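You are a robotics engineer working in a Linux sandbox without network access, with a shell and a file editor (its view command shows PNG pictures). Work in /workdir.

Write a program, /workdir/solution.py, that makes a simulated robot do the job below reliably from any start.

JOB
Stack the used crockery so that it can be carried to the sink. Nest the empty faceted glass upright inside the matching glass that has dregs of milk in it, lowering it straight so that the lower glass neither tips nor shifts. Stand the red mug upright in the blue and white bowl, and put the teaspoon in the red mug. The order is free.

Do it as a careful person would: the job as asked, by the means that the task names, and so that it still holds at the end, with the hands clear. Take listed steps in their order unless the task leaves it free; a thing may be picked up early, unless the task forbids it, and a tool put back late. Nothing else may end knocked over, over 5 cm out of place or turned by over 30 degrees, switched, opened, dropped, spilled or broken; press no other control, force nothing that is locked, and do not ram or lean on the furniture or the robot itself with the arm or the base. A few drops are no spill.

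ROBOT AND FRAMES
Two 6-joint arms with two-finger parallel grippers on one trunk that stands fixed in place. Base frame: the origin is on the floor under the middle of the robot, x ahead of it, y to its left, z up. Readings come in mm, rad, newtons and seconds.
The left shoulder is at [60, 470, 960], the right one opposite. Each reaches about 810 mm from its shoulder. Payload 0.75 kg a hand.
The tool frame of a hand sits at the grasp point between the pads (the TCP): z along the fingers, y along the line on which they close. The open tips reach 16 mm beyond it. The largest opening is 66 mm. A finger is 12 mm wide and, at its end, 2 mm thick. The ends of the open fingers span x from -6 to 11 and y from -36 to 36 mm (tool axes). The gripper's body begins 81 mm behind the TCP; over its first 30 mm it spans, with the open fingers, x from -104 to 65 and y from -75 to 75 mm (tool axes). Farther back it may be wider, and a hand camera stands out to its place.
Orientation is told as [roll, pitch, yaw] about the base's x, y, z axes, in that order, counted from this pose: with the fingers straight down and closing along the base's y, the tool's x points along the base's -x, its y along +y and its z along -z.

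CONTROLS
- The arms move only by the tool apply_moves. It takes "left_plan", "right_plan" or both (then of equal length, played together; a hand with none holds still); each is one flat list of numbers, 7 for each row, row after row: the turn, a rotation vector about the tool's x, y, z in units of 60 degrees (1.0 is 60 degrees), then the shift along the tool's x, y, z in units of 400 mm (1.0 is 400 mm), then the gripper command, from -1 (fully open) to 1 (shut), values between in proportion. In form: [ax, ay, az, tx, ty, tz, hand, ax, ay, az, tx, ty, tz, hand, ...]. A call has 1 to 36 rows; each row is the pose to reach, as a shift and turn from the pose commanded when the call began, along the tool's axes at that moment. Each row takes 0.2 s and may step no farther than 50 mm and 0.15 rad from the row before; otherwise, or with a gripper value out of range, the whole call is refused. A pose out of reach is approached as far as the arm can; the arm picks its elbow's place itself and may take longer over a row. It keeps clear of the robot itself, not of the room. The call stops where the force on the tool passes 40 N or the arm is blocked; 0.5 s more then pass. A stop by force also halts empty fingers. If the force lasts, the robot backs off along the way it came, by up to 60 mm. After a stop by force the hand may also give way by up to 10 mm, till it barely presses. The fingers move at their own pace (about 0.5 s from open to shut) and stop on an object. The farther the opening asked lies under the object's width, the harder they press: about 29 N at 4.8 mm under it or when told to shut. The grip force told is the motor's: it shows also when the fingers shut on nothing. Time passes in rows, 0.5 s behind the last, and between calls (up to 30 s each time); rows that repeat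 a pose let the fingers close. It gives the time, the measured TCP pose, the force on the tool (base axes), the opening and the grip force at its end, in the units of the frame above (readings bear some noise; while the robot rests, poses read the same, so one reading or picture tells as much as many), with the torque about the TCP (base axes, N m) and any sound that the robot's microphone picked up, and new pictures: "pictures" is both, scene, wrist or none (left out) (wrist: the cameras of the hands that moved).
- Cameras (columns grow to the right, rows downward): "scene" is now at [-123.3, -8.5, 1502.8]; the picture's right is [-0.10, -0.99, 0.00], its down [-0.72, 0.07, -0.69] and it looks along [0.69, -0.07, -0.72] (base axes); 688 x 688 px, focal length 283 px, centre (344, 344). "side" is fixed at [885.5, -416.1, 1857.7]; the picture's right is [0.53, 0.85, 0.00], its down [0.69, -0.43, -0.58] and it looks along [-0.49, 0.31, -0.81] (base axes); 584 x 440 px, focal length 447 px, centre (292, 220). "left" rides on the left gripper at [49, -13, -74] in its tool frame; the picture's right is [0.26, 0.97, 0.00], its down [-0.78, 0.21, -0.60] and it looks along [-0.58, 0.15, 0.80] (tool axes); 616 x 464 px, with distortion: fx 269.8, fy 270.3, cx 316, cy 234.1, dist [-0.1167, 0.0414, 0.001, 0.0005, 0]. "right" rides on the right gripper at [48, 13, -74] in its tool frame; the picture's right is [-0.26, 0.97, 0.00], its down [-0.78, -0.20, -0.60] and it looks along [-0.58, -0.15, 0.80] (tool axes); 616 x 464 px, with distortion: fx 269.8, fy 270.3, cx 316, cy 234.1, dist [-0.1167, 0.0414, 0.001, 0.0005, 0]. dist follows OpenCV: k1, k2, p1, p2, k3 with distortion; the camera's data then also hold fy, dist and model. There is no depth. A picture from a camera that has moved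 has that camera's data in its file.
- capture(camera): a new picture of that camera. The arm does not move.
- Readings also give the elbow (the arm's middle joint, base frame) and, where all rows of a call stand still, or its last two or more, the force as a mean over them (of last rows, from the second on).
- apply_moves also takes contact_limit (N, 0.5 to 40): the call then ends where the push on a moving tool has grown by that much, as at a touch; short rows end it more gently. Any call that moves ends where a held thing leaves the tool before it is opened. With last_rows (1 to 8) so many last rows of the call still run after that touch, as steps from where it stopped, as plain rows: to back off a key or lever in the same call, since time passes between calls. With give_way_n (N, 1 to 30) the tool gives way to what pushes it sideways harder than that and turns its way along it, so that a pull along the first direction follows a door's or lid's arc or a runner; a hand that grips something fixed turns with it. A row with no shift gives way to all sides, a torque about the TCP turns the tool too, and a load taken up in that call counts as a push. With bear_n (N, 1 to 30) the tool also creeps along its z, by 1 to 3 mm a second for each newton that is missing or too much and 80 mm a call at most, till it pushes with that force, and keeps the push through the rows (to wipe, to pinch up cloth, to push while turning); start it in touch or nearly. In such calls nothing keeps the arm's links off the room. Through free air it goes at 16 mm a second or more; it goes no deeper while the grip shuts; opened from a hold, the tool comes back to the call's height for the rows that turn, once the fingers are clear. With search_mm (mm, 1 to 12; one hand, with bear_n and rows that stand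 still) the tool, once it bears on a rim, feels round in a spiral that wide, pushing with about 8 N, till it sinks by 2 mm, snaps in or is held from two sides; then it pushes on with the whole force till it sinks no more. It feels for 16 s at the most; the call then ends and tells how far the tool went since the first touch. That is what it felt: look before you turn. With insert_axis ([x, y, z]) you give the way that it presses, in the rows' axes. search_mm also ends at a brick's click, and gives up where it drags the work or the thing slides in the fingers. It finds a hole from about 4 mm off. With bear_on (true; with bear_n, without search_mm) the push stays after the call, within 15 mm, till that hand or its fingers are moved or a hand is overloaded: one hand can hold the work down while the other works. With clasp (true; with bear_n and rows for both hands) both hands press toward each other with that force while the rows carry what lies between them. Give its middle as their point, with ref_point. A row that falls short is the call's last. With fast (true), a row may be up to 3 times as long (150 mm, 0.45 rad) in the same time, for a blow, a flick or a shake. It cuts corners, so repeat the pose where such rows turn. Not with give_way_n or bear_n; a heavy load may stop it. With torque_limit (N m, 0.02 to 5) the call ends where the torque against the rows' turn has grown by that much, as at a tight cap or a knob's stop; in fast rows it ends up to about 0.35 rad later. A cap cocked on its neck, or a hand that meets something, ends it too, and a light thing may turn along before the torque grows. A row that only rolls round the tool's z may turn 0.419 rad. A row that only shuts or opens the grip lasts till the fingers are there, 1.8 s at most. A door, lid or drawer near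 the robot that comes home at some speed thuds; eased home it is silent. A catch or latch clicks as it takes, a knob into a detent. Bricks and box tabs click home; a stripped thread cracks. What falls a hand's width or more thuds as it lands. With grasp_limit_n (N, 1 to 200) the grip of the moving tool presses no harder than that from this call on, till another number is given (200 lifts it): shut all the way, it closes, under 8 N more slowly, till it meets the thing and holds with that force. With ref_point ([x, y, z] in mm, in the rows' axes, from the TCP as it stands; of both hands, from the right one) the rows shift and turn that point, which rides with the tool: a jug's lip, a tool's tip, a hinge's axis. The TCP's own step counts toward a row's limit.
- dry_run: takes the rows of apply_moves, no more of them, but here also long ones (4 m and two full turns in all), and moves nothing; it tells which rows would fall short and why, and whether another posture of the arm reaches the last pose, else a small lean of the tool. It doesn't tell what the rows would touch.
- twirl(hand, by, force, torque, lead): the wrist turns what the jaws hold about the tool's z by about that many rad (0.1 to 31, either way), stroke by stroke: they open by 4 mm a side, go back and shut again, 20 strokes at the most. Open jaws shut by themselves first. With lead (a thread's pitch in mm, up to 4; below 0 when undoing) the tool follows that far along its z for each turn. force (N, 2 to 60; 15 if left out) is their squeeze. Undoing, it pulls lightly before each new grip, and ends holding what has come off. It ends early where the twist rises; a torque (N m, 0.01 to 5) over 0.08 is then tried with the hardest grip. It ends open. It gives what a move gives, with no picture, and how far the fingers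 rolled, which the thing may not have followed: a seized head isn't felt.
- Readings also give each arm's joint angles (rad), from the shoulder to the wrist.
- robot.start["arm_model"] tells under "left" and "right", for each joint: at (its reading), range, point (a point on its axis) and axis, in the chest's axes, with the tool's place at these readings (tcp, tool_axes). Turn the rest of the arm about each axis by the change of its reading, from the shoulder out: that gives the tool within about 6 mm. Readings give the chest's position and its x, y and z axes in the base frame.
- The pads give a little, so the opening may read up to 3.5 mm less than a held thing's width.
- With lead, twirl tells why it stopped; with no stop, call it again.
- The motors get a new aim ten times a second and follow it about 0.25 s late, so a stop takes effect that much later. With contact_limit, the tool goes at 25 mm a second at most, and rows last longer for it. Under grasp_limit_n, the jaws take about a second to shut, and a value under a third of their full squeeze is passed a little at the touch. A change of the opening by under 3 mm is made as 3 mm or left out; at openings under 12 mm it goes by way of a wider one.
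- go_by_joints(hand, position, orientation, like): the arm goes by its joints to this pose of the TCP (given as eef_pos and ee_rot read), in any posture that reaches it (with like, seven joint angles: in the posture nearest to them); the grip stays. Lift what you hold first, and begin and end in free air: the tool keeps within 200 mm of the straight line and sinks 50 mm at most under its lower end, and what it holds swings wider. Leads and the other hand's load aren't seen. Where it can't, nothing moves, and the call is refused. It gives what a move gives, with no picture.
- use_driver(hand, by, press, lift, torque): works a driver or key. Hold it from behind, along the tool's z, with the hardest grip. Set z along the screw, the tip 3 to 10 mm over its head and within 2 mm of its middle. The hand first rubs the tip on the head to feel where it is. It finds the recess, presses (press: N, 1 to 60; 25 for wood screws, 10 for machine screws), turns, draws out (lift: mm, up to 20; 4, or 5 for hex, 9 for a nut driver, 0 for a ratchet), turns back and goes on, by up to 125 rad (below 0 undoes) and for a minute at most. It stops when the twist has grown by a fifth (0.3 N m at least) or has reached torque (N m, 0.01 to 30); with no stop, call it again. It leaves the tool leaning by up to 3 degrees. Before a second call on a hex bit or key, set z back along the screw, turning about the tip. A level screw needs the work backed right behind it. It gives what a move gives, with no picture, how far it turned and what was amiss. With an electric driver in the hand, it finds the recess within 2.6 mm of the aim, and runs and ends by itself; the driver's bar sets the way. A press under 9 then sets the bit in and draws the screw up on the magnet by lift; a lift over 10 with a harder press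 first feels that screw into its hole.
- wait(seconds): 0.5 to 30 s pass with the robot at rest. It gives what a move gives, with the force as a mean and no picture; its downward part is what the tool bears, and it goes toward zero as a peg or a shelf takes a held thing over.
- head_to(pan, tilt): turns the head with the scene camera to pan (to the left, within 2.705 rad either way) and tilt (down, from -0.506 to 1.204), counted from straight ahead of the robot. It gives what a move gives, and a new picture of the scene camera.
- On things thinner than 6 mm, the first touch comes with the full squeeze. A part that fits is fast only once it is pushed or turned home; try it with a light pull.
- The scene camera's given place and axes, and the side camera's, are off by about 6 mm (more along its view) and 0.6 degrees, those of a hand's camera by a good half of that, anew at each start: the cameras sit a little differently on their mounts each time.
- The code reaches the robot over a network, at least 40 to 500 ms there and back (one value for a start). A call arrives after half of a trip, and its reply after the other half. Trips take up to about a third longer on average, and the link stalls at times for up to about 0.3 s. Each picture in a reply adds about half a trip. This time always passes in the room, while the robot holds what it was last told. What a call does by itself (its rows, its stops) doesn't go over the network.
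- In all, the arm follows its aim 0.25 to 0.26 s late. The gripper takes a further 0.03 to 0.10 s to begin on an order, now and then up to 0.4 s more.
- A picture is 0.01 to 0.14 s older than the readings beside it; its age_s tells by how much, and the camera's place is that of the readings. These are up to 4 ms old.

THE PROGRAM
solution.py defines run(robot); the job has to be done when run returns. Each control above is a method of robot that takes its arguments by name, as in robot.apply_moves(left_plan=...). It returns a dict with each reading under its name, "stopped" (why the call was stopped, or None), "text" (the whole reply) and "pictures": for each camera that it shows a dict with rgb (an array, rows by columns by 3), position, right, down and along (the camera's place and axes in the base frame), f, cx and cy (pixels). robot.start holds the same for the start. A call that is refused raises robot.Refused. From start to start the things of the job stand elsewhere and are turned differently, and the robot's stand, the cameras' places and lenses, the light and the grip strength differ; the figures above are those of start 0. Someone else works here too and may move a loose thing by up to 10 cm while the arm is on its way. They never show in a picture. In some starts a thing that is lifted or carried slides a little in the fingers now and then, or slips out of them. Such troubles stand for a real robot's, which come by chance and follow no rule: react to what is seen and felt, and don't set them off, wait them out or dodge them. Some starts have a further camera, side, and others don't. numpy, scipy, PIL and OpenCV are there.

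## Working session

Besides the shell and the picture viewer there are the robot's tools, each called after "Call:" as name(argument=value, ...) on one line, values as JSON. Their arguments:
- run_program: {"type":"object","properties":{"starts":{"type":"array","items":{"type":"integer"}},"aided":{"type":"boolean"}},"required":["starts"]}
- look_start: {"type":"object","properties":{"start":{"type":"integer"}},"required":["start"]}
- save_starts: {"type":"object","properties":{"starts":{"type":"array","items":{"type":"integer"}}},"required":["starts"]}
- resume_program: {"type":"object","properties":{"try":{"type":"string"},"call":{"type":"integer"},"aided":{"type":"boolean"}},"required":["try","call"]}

Start 0 reads:
time: 0.0
left_eef_pos: [300.5, 469.8, 1157.8]
left_ee_rot: [0.002, 0.009, 0.0]
left_contact_force: [-0.2, -0.8, 0.1]
left_torque: [0.01, -0.01, 0.02]
left_finger_gap: 65.9
left_gripper_force: 0.0
left_joint angles: [0.002, -0.335, 0.0, 1.585, -0.002, 1.901, 0.002]
left_elbow: [17.0, 470.1, 1263.1]
right_eef_pos: [256.4, -136.6, 1202.1]
right_ee_rot: [-0.008, 0.004, -0.002]
right_contact_force: [0.0, -1.3, -1.9]
right_torque: [0.02, 0.04, -0.01]
right_finger_gap: 65.9
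right_gripper_force: 0.1
right_joint angles: [1.038, 0.29, 0.0, 0.674, 0.0, 2.189, 1.038]
right_elbow: [132.0, -347.0, 1231.0]
chest position: [0.0, 0.2, 960.0]
chest axes: [[1.0, -0.0002, 0.0], [0.0002, 1.0, 0.0], [0.0, 0.0, 1.0]]
head pan, tilt: [-0.101, 0.812]
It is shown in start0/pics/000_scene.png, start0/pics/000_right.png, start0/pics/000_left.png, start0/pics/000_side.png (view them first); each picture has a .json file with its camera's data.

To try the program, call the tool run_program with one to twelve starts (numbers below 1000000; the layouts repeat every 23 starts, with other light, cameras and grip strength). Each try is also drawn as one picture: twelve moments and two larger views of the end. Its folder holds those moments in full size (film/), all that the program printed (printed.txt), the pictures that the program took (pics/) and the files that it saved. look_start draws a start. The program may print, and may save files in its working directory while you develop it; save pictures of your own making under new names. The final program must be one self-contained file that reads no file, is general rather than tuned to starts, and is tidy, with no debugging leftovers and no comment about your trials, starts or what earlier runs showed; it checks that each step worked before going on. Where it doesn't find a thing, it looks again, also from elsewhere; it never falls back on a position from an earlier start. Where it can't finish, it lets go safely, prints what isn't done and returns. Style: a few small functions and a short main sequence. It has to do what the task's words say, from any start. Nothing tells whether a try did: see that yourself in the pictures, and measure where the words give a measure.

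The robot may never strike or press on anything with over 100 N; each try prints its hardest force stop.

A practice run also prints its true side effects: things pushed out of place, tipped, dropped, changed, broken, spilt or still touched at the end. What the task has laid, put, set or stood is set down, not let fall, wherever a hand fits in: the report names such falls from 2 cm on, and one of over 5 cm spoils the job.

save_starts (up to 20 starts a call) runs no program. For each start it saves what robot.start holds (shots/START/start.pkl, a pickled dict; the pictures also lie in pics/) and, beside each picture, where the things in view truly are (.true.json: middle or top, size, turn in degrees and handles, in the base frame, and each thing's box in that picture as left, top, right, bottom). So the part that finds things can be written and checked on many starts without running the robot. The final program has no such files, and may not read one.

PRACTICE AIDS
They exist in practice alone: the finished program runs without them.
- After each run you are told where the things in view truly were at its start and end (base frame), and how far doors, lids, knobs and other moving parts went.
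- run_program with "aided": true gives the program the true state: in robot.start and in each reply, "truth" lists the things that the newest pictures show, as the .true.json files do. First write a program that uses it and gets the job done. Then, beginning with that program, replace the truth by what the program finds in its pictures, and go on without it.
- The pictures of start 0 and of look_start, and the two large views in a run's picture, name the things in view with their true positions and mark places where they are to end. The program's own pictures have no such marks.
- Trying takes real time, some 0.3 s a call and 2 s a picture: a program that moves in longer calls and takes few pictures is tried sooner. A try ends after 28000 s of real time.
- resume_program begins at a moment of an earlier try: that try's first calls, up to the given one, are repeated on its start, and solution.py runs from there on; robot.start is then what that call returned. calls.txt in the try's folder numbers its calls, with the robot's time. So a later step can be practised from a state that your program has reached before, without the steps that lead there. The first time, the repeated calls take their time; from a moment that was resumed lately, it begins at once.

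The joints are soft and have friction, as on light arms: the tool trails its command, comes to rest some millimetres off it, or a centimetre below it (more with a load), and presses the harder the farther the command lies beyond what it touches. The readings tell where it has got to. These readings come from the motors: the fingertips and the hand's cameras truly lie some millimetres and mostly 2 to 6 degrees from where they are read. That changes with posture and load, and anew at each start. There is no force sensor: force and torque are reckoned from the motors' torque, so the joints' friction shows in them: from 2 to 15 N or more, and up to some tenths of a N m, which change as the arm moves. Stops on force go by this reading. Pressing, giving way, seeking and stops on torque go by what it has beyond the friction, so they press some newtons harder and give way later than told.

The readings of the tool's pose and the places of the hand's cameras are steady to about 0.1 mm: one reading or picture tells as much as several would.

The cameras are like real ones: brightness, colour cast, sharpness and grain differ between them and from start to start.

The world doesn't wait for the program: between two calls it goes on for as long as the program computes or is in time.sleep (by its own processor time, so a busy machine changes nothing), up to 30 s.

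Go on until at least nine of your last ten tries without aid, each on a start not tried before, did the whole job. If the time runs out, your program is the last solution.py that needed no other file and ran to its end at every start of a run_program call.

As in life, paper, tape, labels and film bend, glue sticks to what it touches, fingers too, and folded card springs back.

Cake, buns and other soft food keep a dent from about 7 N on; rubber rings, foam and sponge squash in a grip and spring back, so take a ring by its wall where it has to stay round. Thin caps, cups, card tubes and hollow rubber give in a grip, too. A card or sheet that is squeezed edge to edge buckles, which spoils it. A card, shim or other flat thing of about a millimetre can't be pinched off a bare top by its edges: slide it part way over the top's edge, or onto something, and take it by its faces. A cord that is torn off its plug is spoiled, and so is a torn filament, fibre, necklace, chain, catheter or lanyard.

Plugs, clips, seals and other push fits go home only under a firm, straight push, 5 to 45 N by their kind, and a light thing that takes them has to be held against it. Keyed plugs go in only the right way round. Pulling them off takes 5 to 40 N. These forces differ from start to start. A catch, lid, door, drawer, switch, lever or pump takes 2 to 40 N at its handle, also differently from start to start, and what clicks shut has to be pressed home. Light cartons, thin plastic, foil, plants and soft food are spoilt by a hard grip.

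```bash
cd /workdir; ls -laR . | head -50; cat start0/pics/*.json; nproc; free -g; python3 -V; pip list 2>/dev/null
```

```text
.:
total 16
drwxr-xr-x  4 agent agent 4096 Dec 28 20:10 .
drwxr-xr-x 22 root  root  4096 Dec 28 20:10 ..
drwxr-xr-x  2 agent agent 4096 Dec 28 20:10 pics
drwxr-xr-x  3 agent agent 4096 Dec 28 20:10 start0

./pics:
total 8
drwxr-xr-x 2 agent agent 4096 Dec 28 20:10 .
drwxr-xr-x 4 agent agent 4096 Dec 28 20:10 ..

./start0:
total 12
drwxr-xr-x 3 agent agent 4096 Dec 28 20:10 .
drwxr-xr-x 4 agent agent 4096 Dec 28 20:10 ..
drwxr-xr-x 2 agent agent 4096 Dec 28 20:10 pics

./start0/pics:
total 1928
drwxr-xr-x 2 agent agent   4096 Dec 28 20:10 .
drwxr-xr-x 3 agent agent   4096 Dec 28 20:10 ..
-rw-r--r-- 1 agent agent    271 Jan  1  1970 000_left.json
-rw-r--r-- 1 agent agent 441197 Jan  1  1970 000_left.png
-rw-r--r-- 1 agent agent    275 Jan  1  1970 000_right.json
-rw-r--r-- 1 agent agent 420353 Jan  1  1970 000_right.png
-rw-r--r-- 1 agent agent    195 Jan  1  1970 000_scene.json
-rw-r--r-- 1 agent agent 689969 Jan  1  1970 000_scene.png
-rw-r--r-- 1 agent agent    194 Jan  1  1970 000_side.json
-rw-r--r-- 1 agent agent 392121 Jan  1  1970 000_side.png
{"position": [253.0, 456.1, 1233.2], "right": [-0.2576, 0.9663, 0.0037], "down": [0.7806, 0.2059, 0.59], "along": [0.5694, 0.1548, -0.8074], "f": 269.8, "cx": 316.0, "cy": 234.1, "fy": 270.3, "dist": [-0.1167, 0.0414, 0.001, 0.0005, 0], "model": "radial", "age_s": 0.042}{"position": [208.5, -122.9, 1275.8], "right": [0.256, 0.9667, -0.0094], "down": [0.7784, -0.2003, 0.5948], "along": [0.5731, -0.1596, -0.8038], "f": 269.8, "cx": 316.0, "cy": 234.1, "fy": 270.3, "dist": [-0.1167, 0.0414, 0.001, 0.0005, 0], "model": "radial", "age_s": 0.019}{"position": [-123.3, -8.5, 1502.8], "right": [-0.1008, -0.9949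, 0.0], "down": [-0.7211, 0.073, -0.689], "along": [0.6855, -0.0694, -0.7248], "f": 283.0, "cx": 344.0, "cy": 344.0, "age_s": 0.038}{"position": [885.5, -416.1, 1857.7], "right": [0.532, 0.8468, 0.0], "down": [0.688, -0.4322, -0.5829], "along": [-0.4936, 0.3101, -0.8125], "f": 447.3, "cx": 292.0, "cy": 220.0, "age_s": 0.076}2
               total        used        free      shared  buff/cache   available
Mem:               3           0           3           0           0           3
Swap:              0           0           0
Python 3.13.15
```

View /workdir/start0/pics/000_scene.png

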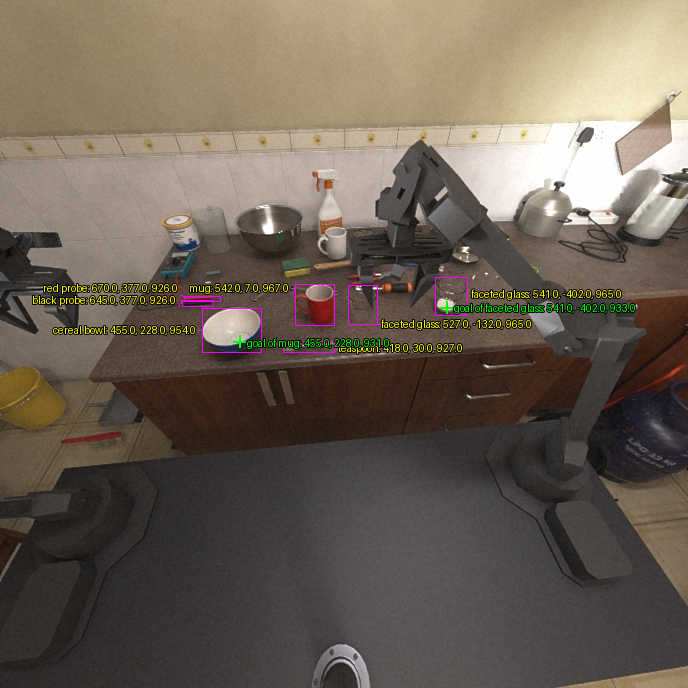

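View /workdir/start0/pics/000_right.png

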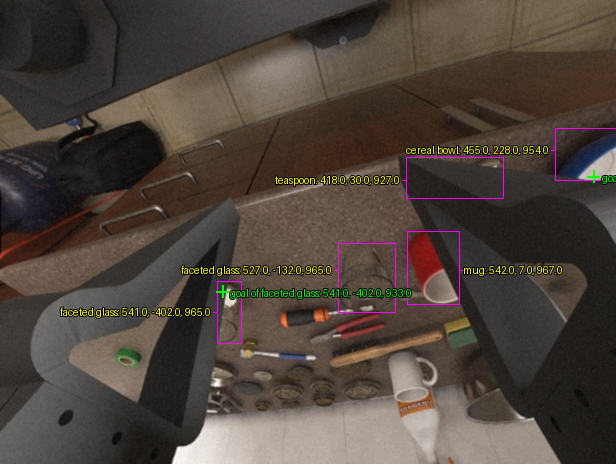

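View /workdir/start0/pics/000_left.png

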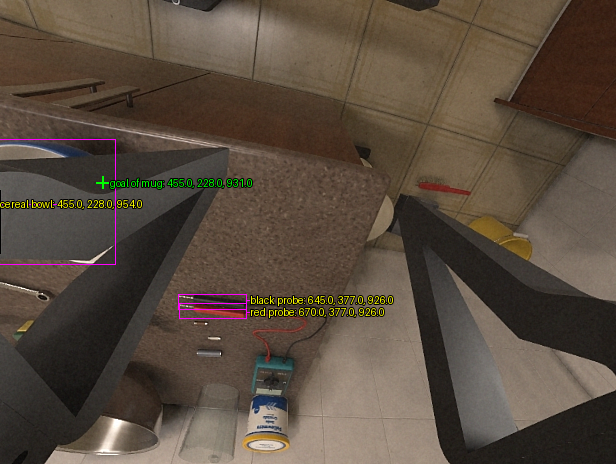

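View /workdir/start0/pics/000_side.png

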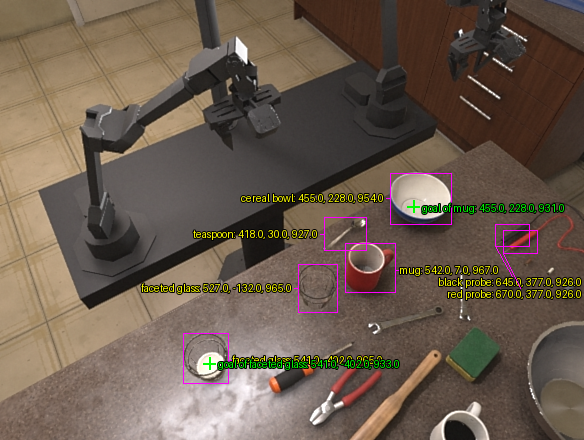

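Call:
save_starts(starts=[0,1,2,3,4,5,6,7,8,9,10,11,12,13,14,15,16,17,18,19])

```text
shots/0: start.pkl, pics/000_scene.true.json, pics/000_right.true.json, pics/000_left.true.json, pics/000_side.true.json
shots/1: start.pkl, pics/000_scene.true.json, pics/000_right.true.json, pics/000_left.true.json, pics/000_side.true.json
shots/2: start.pkl, pics/000_scene.true.json, pics/000_right.true.json, pics/000_left.true.json, pics/000_side.true.json
shots/3: start.pkl, pics/000_scene.true.json, pics/000_right.true.json, pics/000_left.true.json, pics/000_side.true.json
shots/4: start.pkl, pics/000_scene.true.json, pics/000_right.true.json, pics/000_left.true.json, pics/000_side.true.json
shots/5: start.pkl, pics/000_scene.true.json, pics/000_right.true.json, pics/000_left.true.json, pics/000_side.true.json
shots/6: start.pkl, pics/000_scene.true.json, pics/000_right.true.json, pics/000_left.true.json, pics/000_side.true.json
shots/7: start.pkl, pics/000_scene.true.json, pics/000_right.true.json, pics/000_left.true.json, pics/000_side.true.json
shots/8: start.pkl, pics/000_scene.true.json, pics/000_right.true.json, pics/000_left.true.json, pics/000_side.true.json
shots/9: start.pkl, pics/000_scene.true.json, pics/000_right.true.json, pics/000_left.true.json, pics/000_side.true.json
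shots/10: start.pkl, pics/000_scene.true.json, pics/000_right.true.json, pics/000_left.true.json, pics/000_side.true.json
shots/11: start.pkl, pics/000_scene.true.json, pics/000_right.true.json, pics/000_left.true.json, pics/000_side.true.json
shots/12: start.pkl, pics/000_scene.true.json, pics/000_right.true.json, pics/000_left.true.json, pics/000_side.true.json
shots/13: start.pkl, pics/000_scene.true.json, pics/000_right.true.json, pics/000_left.true.json, pics/000_side.true.json
shots/14: start.pkl, pics/000_scene.true.json, pics/000_right.true.json, pics/000_left.true.json, pics/000_side.true.json
shots/15: start.pkl, pics/000_scene.true.json, pics/000_right.true.json, pics/000_left.true.json, pics/000_side.true.json
shots/16: start.pkl, pics/000_scene.true.json, pics/000_right.true.json, pics/000_left.true.json, pics/000_side.true.json
shots/17: start.pkl, pics/000_scene.true.json, pics/000_right.true.json, pics/000_left.true.json, pics/000_side.true.json
shots/18: start.pkl, pics/000_scene.true.json, pics/000_right.true.json, pics/000_left.true.json, pics/000_side.true.json
shots/19: start.pkl, pics/000_scene.true.json, pics/000_right.true.json, pics/000_left.true.json, pics/000_side.true.json
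```

```bash
cd /workdir; cat shots/0/pics/000_scene.true.json; echo; cat shots/0/pics/000_side.true.json; echo; python3 -c "
import pickle
d=pickle.load(open('shots/0/start.pkl','rb'))
for k,v in d.items():
    if k=='pictures':
        for c,p in v.items(): print(c,{a:(b if a!='rgb' else b.shape) for a,b in p.items()})
    else: print(k,':',v)
"
```

```text
{"time_s": 0.0, "things": [{"name": "faceted glass", "centre": [527.0, -132.0, 965.0], "size": [84.0, 82.0, 90.0], "yaw": 124.0, "tilt": 0, "foot_top_z": [920.0, 1010.0], "box": [348, 285, 377, 324]}, {"name": "faceted glass", "centre": [541.0, -402.0, 965.0], "size": [84.0, 82.0, 90.0], "yaw": -56.0, "tilt": 0, "foot_top_z": [920.0, 1010.0], "box": [435, 277, 467, 315]}, {"name": "mug", "centre": [542.0, 7.0, 967.0], "size": [116.0, 78.0, 95.0], "yaw": 81.0, "tilt": 0, "foot_top_z": [920.0, 1015.0], "handles": [[550.0, 60.0, 975.0]], "box": [295, 284, 334, 325]}, {"name": "cereal bowl", "centre": [455.0, 228.0, 954.0], "size": [150.0, 148.0, 68.0], "yaw": 135.0, "tilt": 0, "foot_top_z": [920.0, 988.0], "box": [202, 308, 261, 352]}, {"name": "teaspoon", "centre": [418.0, 30.0, 927.0], "size": [140.0, 29.0, 14.0], "yaw": 98.0, "tilt": 0, "foot_top_z": [920.0, 934.0], "handles": [[421.0, 11.0, 927.0]], "box": [283, 341, 334, 352]}, {"name": "black probe", "centre": [645.0, 377.0, 926.0], "size": [115.0, 12.0, 12.0], "yaw": -90.0, "tilt": 0, "foot_top_z": [920.0, 932.0], "handles": [[645.0, 390.0, 926.0]], "box": [182, 300, 213, 306]}, {"name": "red probe", "centre": [670.0, 377.0, 926.0], "size": [115.0, 12.0, 12.0], "yaw": -90.0, "tilt": 0, "foot_top_z": [920.0, 932.0], "handles": [[670.0, 390.0, 926.0]], "box": [184, 296, 220, 301]}]}
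{"time_s": 0.0, "things": [{"name": "faceted glass", "centre": [527.0, -132.0, 965.0], "size": [84.0, 82.0, 90.0], "yaw": 124.0, "tilt": 0, "foot_top_z": [920.0, 1010.0], "box": [298, 264, 337, 312]}, {"name": "faceted glass", "centre": [541.0, -402.0, 965.0], "size": [84.0, 82.0, 90.0], "yaw": -56.0, "tilt": 0, "foot_top_z": [920.0, 1010.0], "box": [183, 333, 228, 383]}, {"name": "mug", "centre": [542.0, 7.0, 967.0], "size": [116.0, 78.0, 95.0], "yaw": 81.0, "tilt": 0, "foot_top_z": [920.0, 1015.0], "handles": [[550.0, 60.0, 975.0]], "box": [345, 243, 395, 292]}, {"name": "cereal bowl", "centre": [455.0, 228.0, 954.0], "size": [150.0, 148.0, 68.0], "yaw": 135.0, "tilt": 0, "foot_top_z": [920.0, 988.0], "box": [390, 173, 451, 224]}, {"name": "teaspoon", "centre": [418.0, 30.0, 927.0], "size": [140.0, 29.0, 14.0], "yaw": 98.0, "tilt": 0, "foot_top_z": [920.0, 934.0], "handles": [[421.0, 11.0, 927.0]], "box": [324, 217, 366, 250]}, {"name": "black probe", "centre": [645.0, 377.0, 926.0], "size": [115.0, 12.0, 12.0], "yaw": -90.0, "tilt": 0, "foot_top_z": [920.0, 932.0], "handles": [[645.0, 390.0, 926.0]], "box": [495, 224, 529, 246]}, {"name": "red probe", "centre": [670.0, 377.0, 926.0], "size": [115.0, 12.0, 12.0], "yaw": -90.0, "tilt": 0, "foot_top_z": [920.0, 932.0], "handles": [[670.0, 390.0, 926.0]], "box": [503, 230, 537, 253]}]}
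stopped : None
text : time: 0.0
left_eef_pos: [300.5, 469.8, 1157.8]
left_ee_rot: [0.002, 0.009, 0.0]
left_contact_force: [-0.2, -0.8, 0.1]
left_torque: [0.01, -0.01, 0.02]
left_finger_gap: 65.9
left_gripper_force: 0.0
left_joint angles: [0.002, -0.335, 0.0, 1.585, -0.002, 1.901, 0.002]
left_elbow: [17.0, 470.1, 1263.1]
right_eef_pos: [256.4, -136.6, 1202.1]
right_ee_rot: [-0.008, 0.004, -0.002]
right_contact_force: [0.0, -1.3, -1.9]
right_torque: [0.02, 0.04, -0.01]
right_finger_gap: 65.9
right_gripper_force: 0.1
right_joint angles: [1.038, 0.29, 0.0, 0.674, 0.0, 2.189, 1.038]
right_elbow: [132.0, -347.0, 1231.0]
chest position: [0.0, 0.2, 960.0]
chest axes: [[1.0, -0.0002, 0.0], [0.0002, 1.0, 0.0], [0.0, 0.0, 1.0]]
head pan, tilt: [-0.101, 0.812]
time : 0.0
left_eef_pos : [300.5, 469.8, 1157.8]
left_ee_rot : [0.002, 0.009, 0.0]
left_contact_force : [-0.2, -0.8, 0.1]
left_torque : [0.01, -0.01, 0.02]
left_finger_gap : 65.9
left_gripper_force : 0.0
left_joint angles : [0.002, -0.335, 0.0, 1.585, -0.002, 1.901, 0.002]
left_elbow : [17.0, 470.1, 1263.1]
right_eef_pos : [256.4, -136.6, 1202.1]
right_ee_rot : [-0.008, 0.004, -0.002]
right_contact_force : [0.0, -1.3, -1.9]
right_torque : [0.02, 0.04, -0.01]
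right_finger_gap : 65.9
right_gripper_force : 0.1
right_joint angles : [1.038, 0.29, 0.0, 0.674, 0.0, 2.189, 1.038]
right_elbow : [132.0, -347.0, 1231.0]
chest position : [0.0, 0.2, 960.0]
chest axes : [[1.0, -0.0002, 0.0], [0.0002, 1.0, 0.0], [0.0, 0.0, 1.0]]
head pan, tilt : [-0.101, 0.812]
scene {'position': array([-123.3,   -8.5, 1502.8]), 'right': array([-0.1008, -0.9949,  0.    ]), 'down': array([-0.7211,  0.073 , -0.689 ]), 'along': array([ 0.6855, -0.0694, -0.7248]), 'f': 283.0, 'cx': 344.0, 'cy': 344.0, 'age_s': 0.038, 'rgb': (688, 688, 3)}
right {'position': array([ 208.5, -122.9, 1275.8]), 'right': array([ 0.256 ,  0.9667, -0.0094]), 'down': array([ 0.7784, -0.2003,  0.5948]), 'along': array([ 0.5731, -0.1596, -0.8038]), 'f': 269.8, 'cx': 316.0, 'cy': 234.1, 'fy': 270.3, 'dist': array([-0.1167,  0.0414,  0.001 ,  0.0005,  0.    ]), 'model': 'radial', 'age_s': 0.019, 'rgb': (464, 616, 3)}
left {'position': array([ 253. ,  456.1, 1233.2]), 'right': array([-0.2576,  0.9663,  0.0037]), 'down': array([0.7806, 0.2059, 0.59  ]), 'along': array([ 0.5694,  0.1548, -0.8074]), 'f': 269.8, 'cx': 316.0, 'cy': 234.1, 'fy': 270.3, 'dist': array([-0.1167,  0.0414,  0.001 ,  0.0005,  0.    ]), 'model': 'radial', 'age_s': 0.042, 'rgb': (464, 616, 3)}
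side {'position': array([ 885.5, -416.1, 1857.7]), 'right': array([0.532 , 0.8468, 0.    ]), 'down': array([ 0.688 , -0.4322, -0.5829]), 'along': array([-0.4936,  0.3101, -0.8125]), 'f': 447.3, 'cx': 292.0, 'cy': 220.0, 'age_s': 0.076, 'rgb': (440, 584, 3)}
arm_model : {'left': {'at': [0.00192, -0.33563, 0.0, 1.58546, -0.0014, 1.90119, 0.00175], 'range': [[-3.05433, 3.05433], [-1.81514, 1.22173], [0.0, 0.0], [0.03491, 3.10669], [-3.05433, 3.05433], [-1.8326, 2.19911], [-3.05433, 3.05433]], 'point': [[60.0, 470.0, -48.1], [60.0, 470.0, 0.0], [60.0, 470.0, 0.0], [17.4, 470.1, 302.9], [207.2, 469.7, 366.0], [302.1, 469.5, 397.5], [301.1, 469.7, 292.8]], 'axis': [[0.0, 0.0, -1.0], [0.0019, 1.0, 0.0], [0.0, 0.0, 0.0], [0.0019, 1.0, 0.0], [-0.9489, 0.0018, -0.3155], [0.0015, 1.0, 0.0013], [0.0094, -0.0013, 1.0]], 'slides': [False, False, False, False, False, False, False], 'tcp': [300.3, 469.8, 197.8], 'tool_axes': [[-1.0, -0.001, 0.0086], [-0.001, 1.0, 0.0014], [-0.0086, 0.0013, -1.0]]}, 'right': {'at': [1.03865, 0.28938, 0.0, 0.67422, 0.0, 2.18794, 1.03882], 'range': [[-3.05433, 3.05433], [-1.81514, 1.22173], [0.0, 0.0], [0.03491, 3.10669], [-3.05433, 3.05433], [-1.8326, 2.19911], [-3.05433, 3.05433]], 'point': [[60.0, -470.0, -48.0], [60.0, -470.0, 0.0], [60.0, -470.0, 0.0], [132.4, -347.0, 270.5], [215.7, -205.5, 384.6], [257.4, -134.7, 441.7], [256.8, -135.6, 337.0]], 'axis': [[0.0, 0.0, 1.0], [-0.8618, 0.5073, 0.0], [0.0, 0.0, 0.0], [-0.8618, 0.5073, 0.0], [0.4166, 0.7077, 0.5706], [-0.8618, 0.5073, 0.0], [-0.0051, -0.0086, -1.0]], 'slides': [False, False, False, False, False, False, False], 'tcp': [256.4, -136.5, 242.0], 'tool_axes': [[-1.0, 0.0009, 0.0043], [0.0008, 1.0, -0.0086], [-0.0043, -0.0086, -1.0]]}}
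```

Call:
save_starts(starts=[20,21,22,23,24,25,26,27,28,29,30,31,32,33,34,35,36,37,38,39])

```text
shots/20: start.pkl, pics/000_scene.true.json, pics/000_right.true.json, pics/000_left.true.json, pics/000_side.true.json
shots/21: start.pkl, pics/000_scene.true.json, pics/000_right.true.json, pics/000_left.true.json, pics/000_side.true.json
shots/22: start.pkl, pics/000_scene.true.json, pics/000_right.true.json, pics/000_left.true.json, pics/000_side.true.json
shots/23: start.pkl, pics/000_scene.true.json, pics/000_right.true.json, pics/000_left.true.json, pics/000_side.true.json
shots/24: start.pkl, pics/000_scene.true.json, pics/000_right.true.json, pics/000_left.true.json, pics/000_side.true.json
shots/25: start.pkl, pics/000_scene.true.json, pics/000_right.true.json, pics/000_left.true.json, pics/000_side.true.json
shots/26: start.pkl, pics/000_scene.true.json, pics/000_right.true.json, pics/000_left.true.json, pics/000_side.true.json
shots/27: start.pkl, pics/000_scene.true.json, pics/000_right.true.json, pics/000_left.true.json, pics/000_side.true.json
shots/28: start.pkl, pics/000_scene.true.json, pics/000_right.true.json, pics/000_left.true.json, pics/000_side.true.json
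shots/29: start.pkl, pics/000_scene.true.json, pics/000_right.true.json, pics/000_left.true.json, pics/000_side.true.json
shots/30: start.pkl, pics/000_scene.true.json, pics/000_right.true.json, pics/000_left.true.json, pics/000_side.true.json
shots/31: start.pkl, pics/000_scene.true.json, pics/000_right.true.json, pics/000_left.true.json, pics/000_side.true.json
shots/32: start.pkl, pics/000_scene.true.json, pics/000_right.true.json, pics/000_left.true.json, pics/000_side.true.json
shots/33: start.pkl, pics/000_scene.true.json, pics/000_right.true.json, pics/000_left.true.json, pics/000_side.true.json
shots/34: start.pkl, pics/000_scene.true.json, pics/000_right.true.json, pics/000_left.true.json, pics/000_side.true.json
shots/35: start.pkl, pics/000_scene.true.json, pics/000_right.true.json, pics/000_left.true.json, pics/000_side.true.json
shots/36: start.pkl, pics/000_scene.true.json, pics/000_right.true.json, pics/000_left.true.json, pics/000_side.true.json
shots/37: start.pkl, pics/000_scene.true.json, pics/000_right.true.json, pics/000_left.true.json, pics/000_side.true.json
shots/38: start.pkl, pics/000_scene.true.json, pics/000_right.true.json, pics/000_left.true.json, pics/000_side.true.json
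shots/39: start.pkl, pics/000_scene.true.json, pics/000_right.true.json, pics/000_left.true.json, pics/000_side.true.json
```

```bash
cd /workdir; cat > tab.py <<'E'
import pickle,json,glob,sys
for s in range(int(sys.argv[1]),int(sys.argv[2])):
    d=pickle.load(open(f'shots/{s}/start.pkl','rb'))
    th={}
    for f in glob.glob(f'shots/{s}/pics/*.true.json'):
        for t in json.load(open(f))['things']:
            th[(t['name'],tuple(t['centre']))]=t
    sc=d['pictures']['scene']
    print(s,list(d['pictures']),'L',d['left_eef_pos'],'R',d['right_eef_pos'],'head',d['head pan, tilt'],sc['position'],sc['f'],sc['rgb'].shape, d['chest position'])
    for k in sorted(th):
        t=th[k]
        if 'probe' in t['name']: continue
        print('    ',t['name'],t['centre'],t['size'],t['yaw'],t['foot_top_z'],t.get('handles',''))
E
python3 tab.py 0 27
```

```text
0 ['scene', 'right', 'left', 'side'] L [300.5, 469.8, 1157.8] R [256.4, -136.6, 1202.1] head [-0.101, 0.812] [-123.3   -8.5 1502.8] 283.0 (688, 688, 3) [0.0, 0.2, 960.0]
     cereal bowl [455.0, 228.0, 954.0] [150.0, 148.0, 68.0] 135.0 [920.0, 988.0] 
     faceted glass [527.0, -132.0, 965.0] [84.0, 82.0, 90.0] 124.0 [920.0, 1010.0] 
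     faceted glass [541.0, -402.0, 965.0] [84.0, 82.0, 90.0] -56.0 [920.0, 1010.0] 
     mug [542.0, 7.0, 967.0] [116.0, 78.0, 95.0] 81.0 [920.0, 1015.0] [[550.0, 60.0, 975.0]]
     teaspoon [418.0, 30.0, 927.0] [140.0, 29.0, 14.0] 98.0 [920.0, 934.0] [[421.0, 11.0, 927.0]]
1 ['scene', 'right', 'left', 'side'] L [264.0, 236.1, 1202.9] R [300.5, -470.3, 1158.8] head [0.155, 0.96] [-132.5   11.7 1490.8] 260.8 (688, 688, 3) [0.2, -0.0, 959.8]
     blanking cap [570.0, -280.0, 944.0] [25.0, 25.0, 16.0] -90.0 [936.0, 952.0] 
     cereal bowl [304.0, 398.0, 954.0] [150.0, 148.0, 68.0] 148.0 [920.0, 988.0] 
     faceted glass [385.0, -42.0, 965.0] [84.0, 82.0, 90.0] 0.0 [920.0, 1010.0] 
     faceted glass [464.0, -300.0, 965.0] [84.0, 82.0, 90.0] -175.0 [920.0, 1010.0] 
     gas union [570.0, -280.0, 935.0] [34.0, 29.0, 30.0] -90.0 [920.0, 950.0] 
     hob screw [536.0, -500.0, 923.0] [10.0, 8.0, 16.0] -87.0 [916.0, 931.0] 
     hob screw [540.0, -410.0, 928.0] [10.0, 8.0, 16.0] -90.0 [920.0, 936.0] 
     hob screw [562.0, -468.0, 923.0] [10.0, 8.0, 16.0] 47.0 [916.0, 931.0] 
     hob screw [654.0, -430.0, 932.0] [10.0, 8.0, 16.0] -90.0 [924.0, 940.0] 
     insulating tape [550.0, -630.0, 929.0] [62.0, 62.0, 19.0] -90.0 [920.0, 939.0] 
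     mug [415.0, 207.0, 967.0] [116.0, 78.0, 95.0] -90.0 [920.0, 1015.0] [[416.0, 153.0, 975.0]]
     screw dish [670.0, -430.0, 933.0] [110.0, 107.0, 26.0] -90.0 [920.0, 946.0] 
     spanner [525.0, 160.0, 924.0] [174.0, 30.0, 9.0] -107.0 [918.0, 929.0] [[524.0, 160.0, 924.0]]
     spanner [545.0, 315.0, 923.0] [141.0, 23.0, 7.0] -42.0 [919.0, 928.0] [[545.0, 314.0, 923.0]]
     teaspoon [267.0, 196.0, 927.0] [140.0, 29.0, 14.0] -129.0 [920.0, 934.0] [[279.0, 211.0, 927.0]]Traceback (most recent call last):
  File "/workdir/tab.py", line 13, in <module>
    print('    ',t['name'],t['centre'],t['size'],t['yaw'],t['foot_top_z'],t.get('handles',''))
                                       ~^^^^^^^^
KeyError: 'size'
```

```bash
cd /workdir; cat > tab.py <<'E'
import pickle,json,glob,sys
for s in range(int(sys.argv[1]),int(sys.argv[2])):
    d=pickle.load(open(f'shots/{s}/start.pkl','rb'))
    th={}
    for f in glob.glob(f'shots/{s}/pics/*.true.json'):
        for t in json.load(open(f))['things']:
            if 'centre' in t: th[(t['name'],tuple(t['centre']))]=t
    sc=d['pictures']['scene']
    print(s,'side' in list(d['pictures']),'L',d['left_eef_pos'],'R',d['right_eef_pos'],'head',d['head pan, tilt'],sc['f'],sc['rgb'].shape)
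    o=[]
    for k in sorted(th):
        t=th[k]
        if t['name'] in('cereal bowl','faceted glass','mug','teaspoon'):
            o.append(f"{t['name'][:6]} {[int(v) for v in t['centre']]} y{int(t['yaw'])} {[int(v) for v in t['size']] if s<3 else ''}")
    print('    ',' | '.join(o))
E
python3 tab.py 0 40
```

```text
0 True L [300.5, 469.8, 1157.8] R [256.4, -136.6, 1202.1] head [-0.101, 0.812] 283.0 (688, 688, 3)
     cereal [455, 228, 954] y135 [150, 148, 68] | facete [527, -132, 965] y124 [84, 82, 90] | facete [541, -402, 965] y-56 [84, 82, 90] | mug [542, 7, 967] y81 [116, 78, 95] | teaspo [418, 30, 927] y98 [140, 29, 14]
1 True L [264.0, 236.1, 1202.9] R [300.5, -470.3, 1158.8] head [0.155, 0.96] 260.8 (688, 688, 3)
     cereal [304, 398, 954] y148 [150, 148, 68] | facete [385, -42, 965] y0 [84, 82, 90] | facete [464, -300, 965] y-175 [84, 82, 90] | mug [415, 207, 967] y-90 [116, 78, 95] | teaspo [267, 196, 927] y-129 [140, 29, 14]
2 True L [300.1, 470.5, 1158.2] R [300.9, -469.9, 1158.2] head [-0.003, 0.881] 330.6 (688, 688, 3)
     cereal [436, 358, 954] y-169 [150, 148, 68] | facete [435, -442, 965] y76 [84, 82, 90] | facete [485, -198, 965] y-20 [84, 82, 90] | mug [422, 134, 967] y160 [116, 78, 95] | teaspo [409, -57, 927] y-55 [140, 29, 14]
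3 True L [280.1, 217.8, 1202.1] R [300.5, -470.3, 1158.7] head [0.124, 0.63] 291.6 (688, 688, 3)
     cereal [440, 404, 954] y142  | facete [425, -44, 965] y-174  | facete [463, -277, 965] y10  | mug [488, 83, 967] y-18  | teaspo [371, 220, 927] y178 
4 True L [300.5, 470.3, 1158.0] R [300.5, -470.2, 1158.3] head [0.03, 0.894] 324.6 (688, 688, 3)
     cereal [403, 349, 954] y119  | facete [348, -135, 965] y-56  | facete [443, -378, 965] y24  | mug [399, 5, 967] y-72  | teaspo [298, 128, 927] y-99 
5 True L [300.3, 469.9, 1158.4] R [300.1, -470.3, 1158.2] head [0.052, 0.689] 309.5 (688, 688, 3)
     cereal [467, 345, 954] y121  | facete [446, -304, 965] y71  | facete [475, -188, 965] y166  | mug [538, 89, 967] y-84  | teaspo [409, 88, 927] y-105 
6 True L [300.3, 469.8, 1157.8] R [300.5, -470.1, 1158.5] head [-0.073, 0.918] 330.5 (688, 688, 3)
     cereal [412, 274, 954] y-21  | facete [423, -198, 965] y-37  | facete [426, -442, 965] y-19  | mug [470, 80, 967] y-60  | teaspo [380, 80, 927] y-90 
7 True L [300.5, 469.5, 1158.0] R [291.1, -202.6, 1202.0] head [-0.061, 0.688] 295.3 (688, 688, 3)
     cereal [475, 251, 954] y-109  | facete [448, -396, 965] y-158  | facete [548, -246, 965] y-18  | mug [567, 11, 967] y72  | teaspo [440, -92, 927] y-110 
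8 True L [300.9, 469.7, 1157.4] R [285.3, -210.5, 1202.3] head [-0.075, 0.7] 303.7 (688, 688, 3)
     cereal [406, 284, 954] y156  | facete [453, -233, 965] y-76  | facete [468, -487, 965] y-104  | mug [410, -49, 967] y-92  | teaspo [290, 63, 927] y-82 
9 True L [300.1, 470.0, 1158.3] R [300.6, -470.6, 1158.3] head [0.054, 0.833] 347.3 (688, 688, 3)
     cereal [398, 284, 954] y83  | facete [372, -105, 965] y6  | facete [521, -297, 965] y-107  | mug [490, 38, 967] y33  | teaspo [368, 77, 927] y-91 
10 True L [300.2, 470.4, 1158.1] R [300.6, -469.5, 1158.0] head [0.026, 0.641] 274.1 (688, 688, 3)
     cereal [353, 344, 954] y173  | facete [426, -353, 965] y7  | facete [432, -76, 965] y92  | mug [443, 41, 967] y176  | teaspo [310, 108, 927] y74 
11 True L [300.1, 470.3, 1158.2] R [300.6, -469.9, 1157.9] head [-0.005, 0.674] 340.1 (688, 688, 3)
     cereal [409, 363, 954] y-127  | facete [357, -87, 965] y14  | facete [403, -429, 965] y76  | mug [483, 105, 967] y-2  | teaspo [375, 5, 927] y4 
12 True L [255.3, 138.5, 1201.4] R [300.8, -470.2, 1158.4] head [0.129, 0.864] 297.8 (688, 688, 3)
     cereal [443, 338, 954] y159  | facete [362, -86, 965] y-98  | facete [560, -287, 965] y111  | mug [519, 68, 967] y-87  | teaspo [375, 121, 927] y-87 
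13 True L [300.5, 470.5, 1157.7] R [300.6, -470.2, 1158.1] head [0.016, 0.609] 315.6 (688, 688, 3)
     cereal [466, 351, 954] y-45  | facete [465, -242, 965] y117  | facete [507, -401, 965] y5  | mug [515, 120, 967] y-90  | teaspo [370, 76, 927] y105 
14 True L [301.6, 187.2, 1202.4] R [300.6, -470.5, 1158.7] head [0.017, 0.852] 286.7 (688, 688, 3)
     cereal [457, 322, 954] y4  | facete [381, -24, 965] y-173  | facete [500, -267, 965] y-77  | mug [476, 131, 967] y76  | teaspo [353, 130, 927] y110 
15 True L [300.4, 470.0, 1158.1] R [256.5, -135.3, 1202.3] head [-0.051, 0.785] 270.3 (688, 688, 3)
     cereal [455, 296, 954] y-22  | facete [516, -256, 965] y123  | facete [606, -401, 965] y119  | mug [556, 6, 967] y103  | teaspo [438, 85, 927] y98 
16 True L [300.5, 469.6, 1158.1] R [300.4, -469.8, 1158.0] head [0.049, 0.635] 307.6 (688, 688, 3)
     cereal [455, 281, 954] y-153  | facete [480, -164, 965] y57  | facete [588, -373, 965] y-5  | mug [488, 113, 967] y4  | teaspo [359, 71, 927] y121 
17 True L [300.0, 470.5, 1158.2] R [300.7, -470.3, 1158.5] head [-0.009, 0.785] 263.0 (688, 688, 3)
     cereal [383, 267, 954] y-5  | facete [469, -352, 965] y140  | facete [514, -73, 965] y-98  | mug [518, 73, 967] y-75  | teaspo [364, -17, 927] y129 
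18 True L [300.4, 470.4, 1158.1] R [300.6, -469.8, 1158.6] head [0.133, 0.841] 303.0 (688, 688, 3)
     cereal [379, 368, 954] y-52  | facete [428, -293, 965] y76  | facete [448, -80, 965] y31  | mug [450, 84, 967] y-108  | teaspo [310, 110, 927] y-73 
19 True L [300.5, 470.0, 1157.8] R [300.5, -470.1, 1157.8] head [0.105, 0.616] 312.6 (688, 688, 3)
     cereal [503, 323, 954] y-169  | facete [481, -97, 965] y87  | facete [542, -288, 965] y174  | mug [540, 36, 967] y36  | teaspo [436, 160, 927] y173 
20 True L [300.4, 469.7, 1158.5] R [250.1, -147.8, 1202.3] head [-0.035, 0.82] 292.6 (688, 688, 3)
     cereal [392, 280, 954] y170  | facete [351, -197, 965] y-139  | facete [471, -397, 965] y24  | mug [441, 113, 967] y89  | teaspo [344, 8, 927] y107 
21 True L [251.9, 144.9, 1202.9] R [300.7, -470.0, 1158.7] head [-0.009, 0.745] 328.1 (688, 688, 3)
     cereal [477, 338, 954] y9  | facete [417, -47, 965] y74  | facete [483, -412, 965] y68  | mug [510, 131, 967] y-84  | teaspo [402, 157, 927] y81 
22 True L [300.7, 470.1, 1158.7] R [289.0, -302.2, 1203.2] head [-0.133, 0.761] 286.8 (688, 688, 3)
     cereal [399, 123, 954] y-53  | facete [382, -254, 965] y-117  | facete [408, -407, 965] y86  | mug [461, -100, 967] y97  | teaspo [328, -109, 927] y101 
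23 True L [300.2, 469.9, 1157.7] R [300.7, -470.3, 1158.2] head [-0.038, 0.63] 278.7 (688, 688, 3)
     cereal [455, 228, 954] y135  | facete [527, -132, 965] y124  | facete [541, -402, 965] y-56  | mug [542, 7, 967] y81  | teaspo [418, 30, 927] y98 
24 True L [284.9, 210.5, 1202.8] R [300.4, -470.1, 1158.7] head [0.192, 0.887] 272.0 (688, 688, 3)
     cereal [304, 398, 954] y148  | facete [385, -42, 965] y0  | facete [464, -300, 965] y-175  | mug [415, 207, 967] y-90  | teaspo [267, 196, 927] y-129 
25 True L [300.4, 470.3, 1158.2] R [300.7, -470.0, 1158.1] head [-0.047, 0.759] 330.5 (688, 688, 3)
     cereal [436, 358, 954] y-169  | facete [435, -442, 965] y76  | facete [485, -198, 965] y-20  | mug [422, 134, 967] y160  | teaspo [409, -57, 927] y-55 
26 True L [293.1, 200.5, 1202.2] R [300.6, -470.2, 1158.6] head [0.148, 0.733] 306.1 (688, 688, 3)
     cereal [440, 404, 954] y142  | facete [425, -44, 965] y-174  | facete [463, -277, 965] y10  | mug [488, 83, 967] y-18  | teaspo [371, 220, 927] y178 
27 True L [300.3, 470.5, 1158.0] R [300.5, -470.0, 1158.3] head [0.04, 0.747] 292.8 (688, 688, 3)
     cereal [403, 349, 954] y119  | facete [348, -135, 965] y-56  | facete [443, -378, 965] y24  | mug [399, 5, 967] y-72  | teaspo [298, 128, 927] y-99 
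28 True L [300.4, 469.8, 1158.1] R [300.0, -470.0, 1158.0] head [0.024, 0.702] 259.6 (688, 688, 3)
     cereal [467, 345, 954] y121  | facete [446, -304, 965] y71  | facete [475, -188, 965] y166  | mug [538, 89, 967] y-84  | teaspo [409, 88, 927] y-105 
29 True L [300.2, 469.9, 1157.9] R [300.6, -470.1, 1158.6] head [-0.072, 0.826] 348.3 (688, 688, 3)
     cereal [412, 274, 954] y-21  | facete [423, -198, 965] y-37  | facete [426, -442, 965] y-19  | mug [470, 80, 967] y-60  | teaspo [380, 80, 927] y-90 
30 True L [300.2, 469.4, 1157.7] R [250.1, -147.5, 1201.9] head [-0.047, 0.586] 344.4 (688, 688, 3)
     cereal [475, 251, 954] y-109  | facete [448, -396, 965] y-158  | facete [548, -246, 965] y-18  | mug [567, 11, 967] y72  | teaspo [440, -92, 927] y-110 
31 True L [300.7, 469.7, 1157.6] R [250.0, -147.6, 1202.4] head [-0.059, 0.916] 344.7 (688, 688, 3)
     cereal [406, 284, 954] y156  | facete [453, -233, 965] y-76  | facete [468, -487, 965] y-104  | mug [410, -49, 967] y-92  | teaspo [290, 63, 927] y-82 
32 True L [300.4, 469.8, 1158.2] R [300.6, -470.5, 1158.2] head [0.016, 0.651] 294.9 (688, 688, 3)
     cereal [398, 284, 954] y83  | facete [372, -105, 965] y6  | facete [521, -297, 965] y-107  | mug [490, 38, 967] y33  | teaspo [368, 77, 927] y-91 
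33 True L [300.0, 470.4, 1157.8] R [300.7, -469.6, 1158.3] head [0.024, 0.923] 258.1 (688, 688, 3)
     cereal [353, 344, 954] y173  | facete [426, -353, 965] y7  | facete [432, -76, 965] y92  | mug [443, 41, 967] y176  | teaspo [310, 108, 927] y74 
34 True L [300.1, 470.3, 1158.7] R [300.7, -469.8, 1157.9] head [0.007, 0.913] 354.0 (688, 688, 3)
     cereal [409, 363, 954] y-127  | facete [357, -87, 965] y14  | facete [403, -429, 965] y76  | mug [483, 105, 967] y-2  | teaspo [375, 5, 927] y4 
35 True L [300.2, 470.2, 1158.0] R [300.7, -470.0, 1158.5] head [0.094, 0.688] 268.3 (688, 688, 3)
     cereal [443, 338, 954] y159  | facete [362, -86, 965] y-98  | facete [560, -287, 965] y111  | mug [519, 68, 967] y-87  | teaspo [375, 121, 927] y-87 
36 True L [254.2, 140.2, 1202.1] R [300.8, -470.3, 1158.1] head [0.017, 0.616] 353.9 (688, 688, 3)
     cereal [466, 351, 954] y-45  | facete [465, -242, 965] y117  | facete [507, -401, 965] y5  | mug [515, 120, 967] y-90  | teaspo [370, 76, 927] y105 
37 True L [257.5, 134.5, 1201.6] R [300.3, -470.2, 1158.5] head [0.096, 0.771] 338.2 (688, 688, 3)
     cereal [457, 322, 954] y4  | facete [381, -24, 965] y-173  | facete [500, -267, 965] y-77  | mug [476, 131, 967] y76  | teaspo [353, 130, 927] y110 
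38 True L [300.3, 470.2, 1157.9] R [300.5, -470.8, 1158.6] head [-0.016, 0.693] 322.2 (688, 688, 3)
     cereal [455, 296, 954] y-22  | facete [516, -256, 965] y123  | facete [606, -401, 965] y119  | mug [556, 6, 967] y103  | teaspo [438, 85, 927] y99 
39 True L [300.4, 469.7, 1158.1] R [300.5, -469.7, 1158.3] head [0.01, 0.688] 334.8 (688, 688, 3)
     cereal [455, 281, 954] y-153  | facete [480, -164, 965] y57  | facete [588, -373, 965] y-5  | mug [488, 113, 967] y4  | teaspo [359, 71, 927] y121 
```

```bash
cd /workdir; mkdir -p v; cat > mont.py <<'E'
import pickle,sys,cv2,numpy as np
cam=sys.argv[1]; ss=[int(a) for a in sys.argv[3:]]
ims=[]
for s in ss:
    d=pickle.load(open(f'shots/{s}/start.pkl','rb'))
    im=d['pictures'][cam]['rgb'][:,:,::-1].copy()
    cv2.putText(im,str(s),(10,30),0,1,(0,255,255),2)
    ims.append(im)
n=3
while len(ims)%n: ims.append(ims[0]*0)
cv2.imwrite(sys.argv[2],np.vstack([np.hstack(ims[i:i+n]) for i in range(0,len(ims),n)]))
E
python3 mont.py scene v/a.png 1 2 3 4 5 6;python3 mont.py scene v/b.png 7 8 9 10 11 12; python3 mont.py side v/c.png 1 2 3 4 5 6 7 8 9
```

```text
(no output)
```

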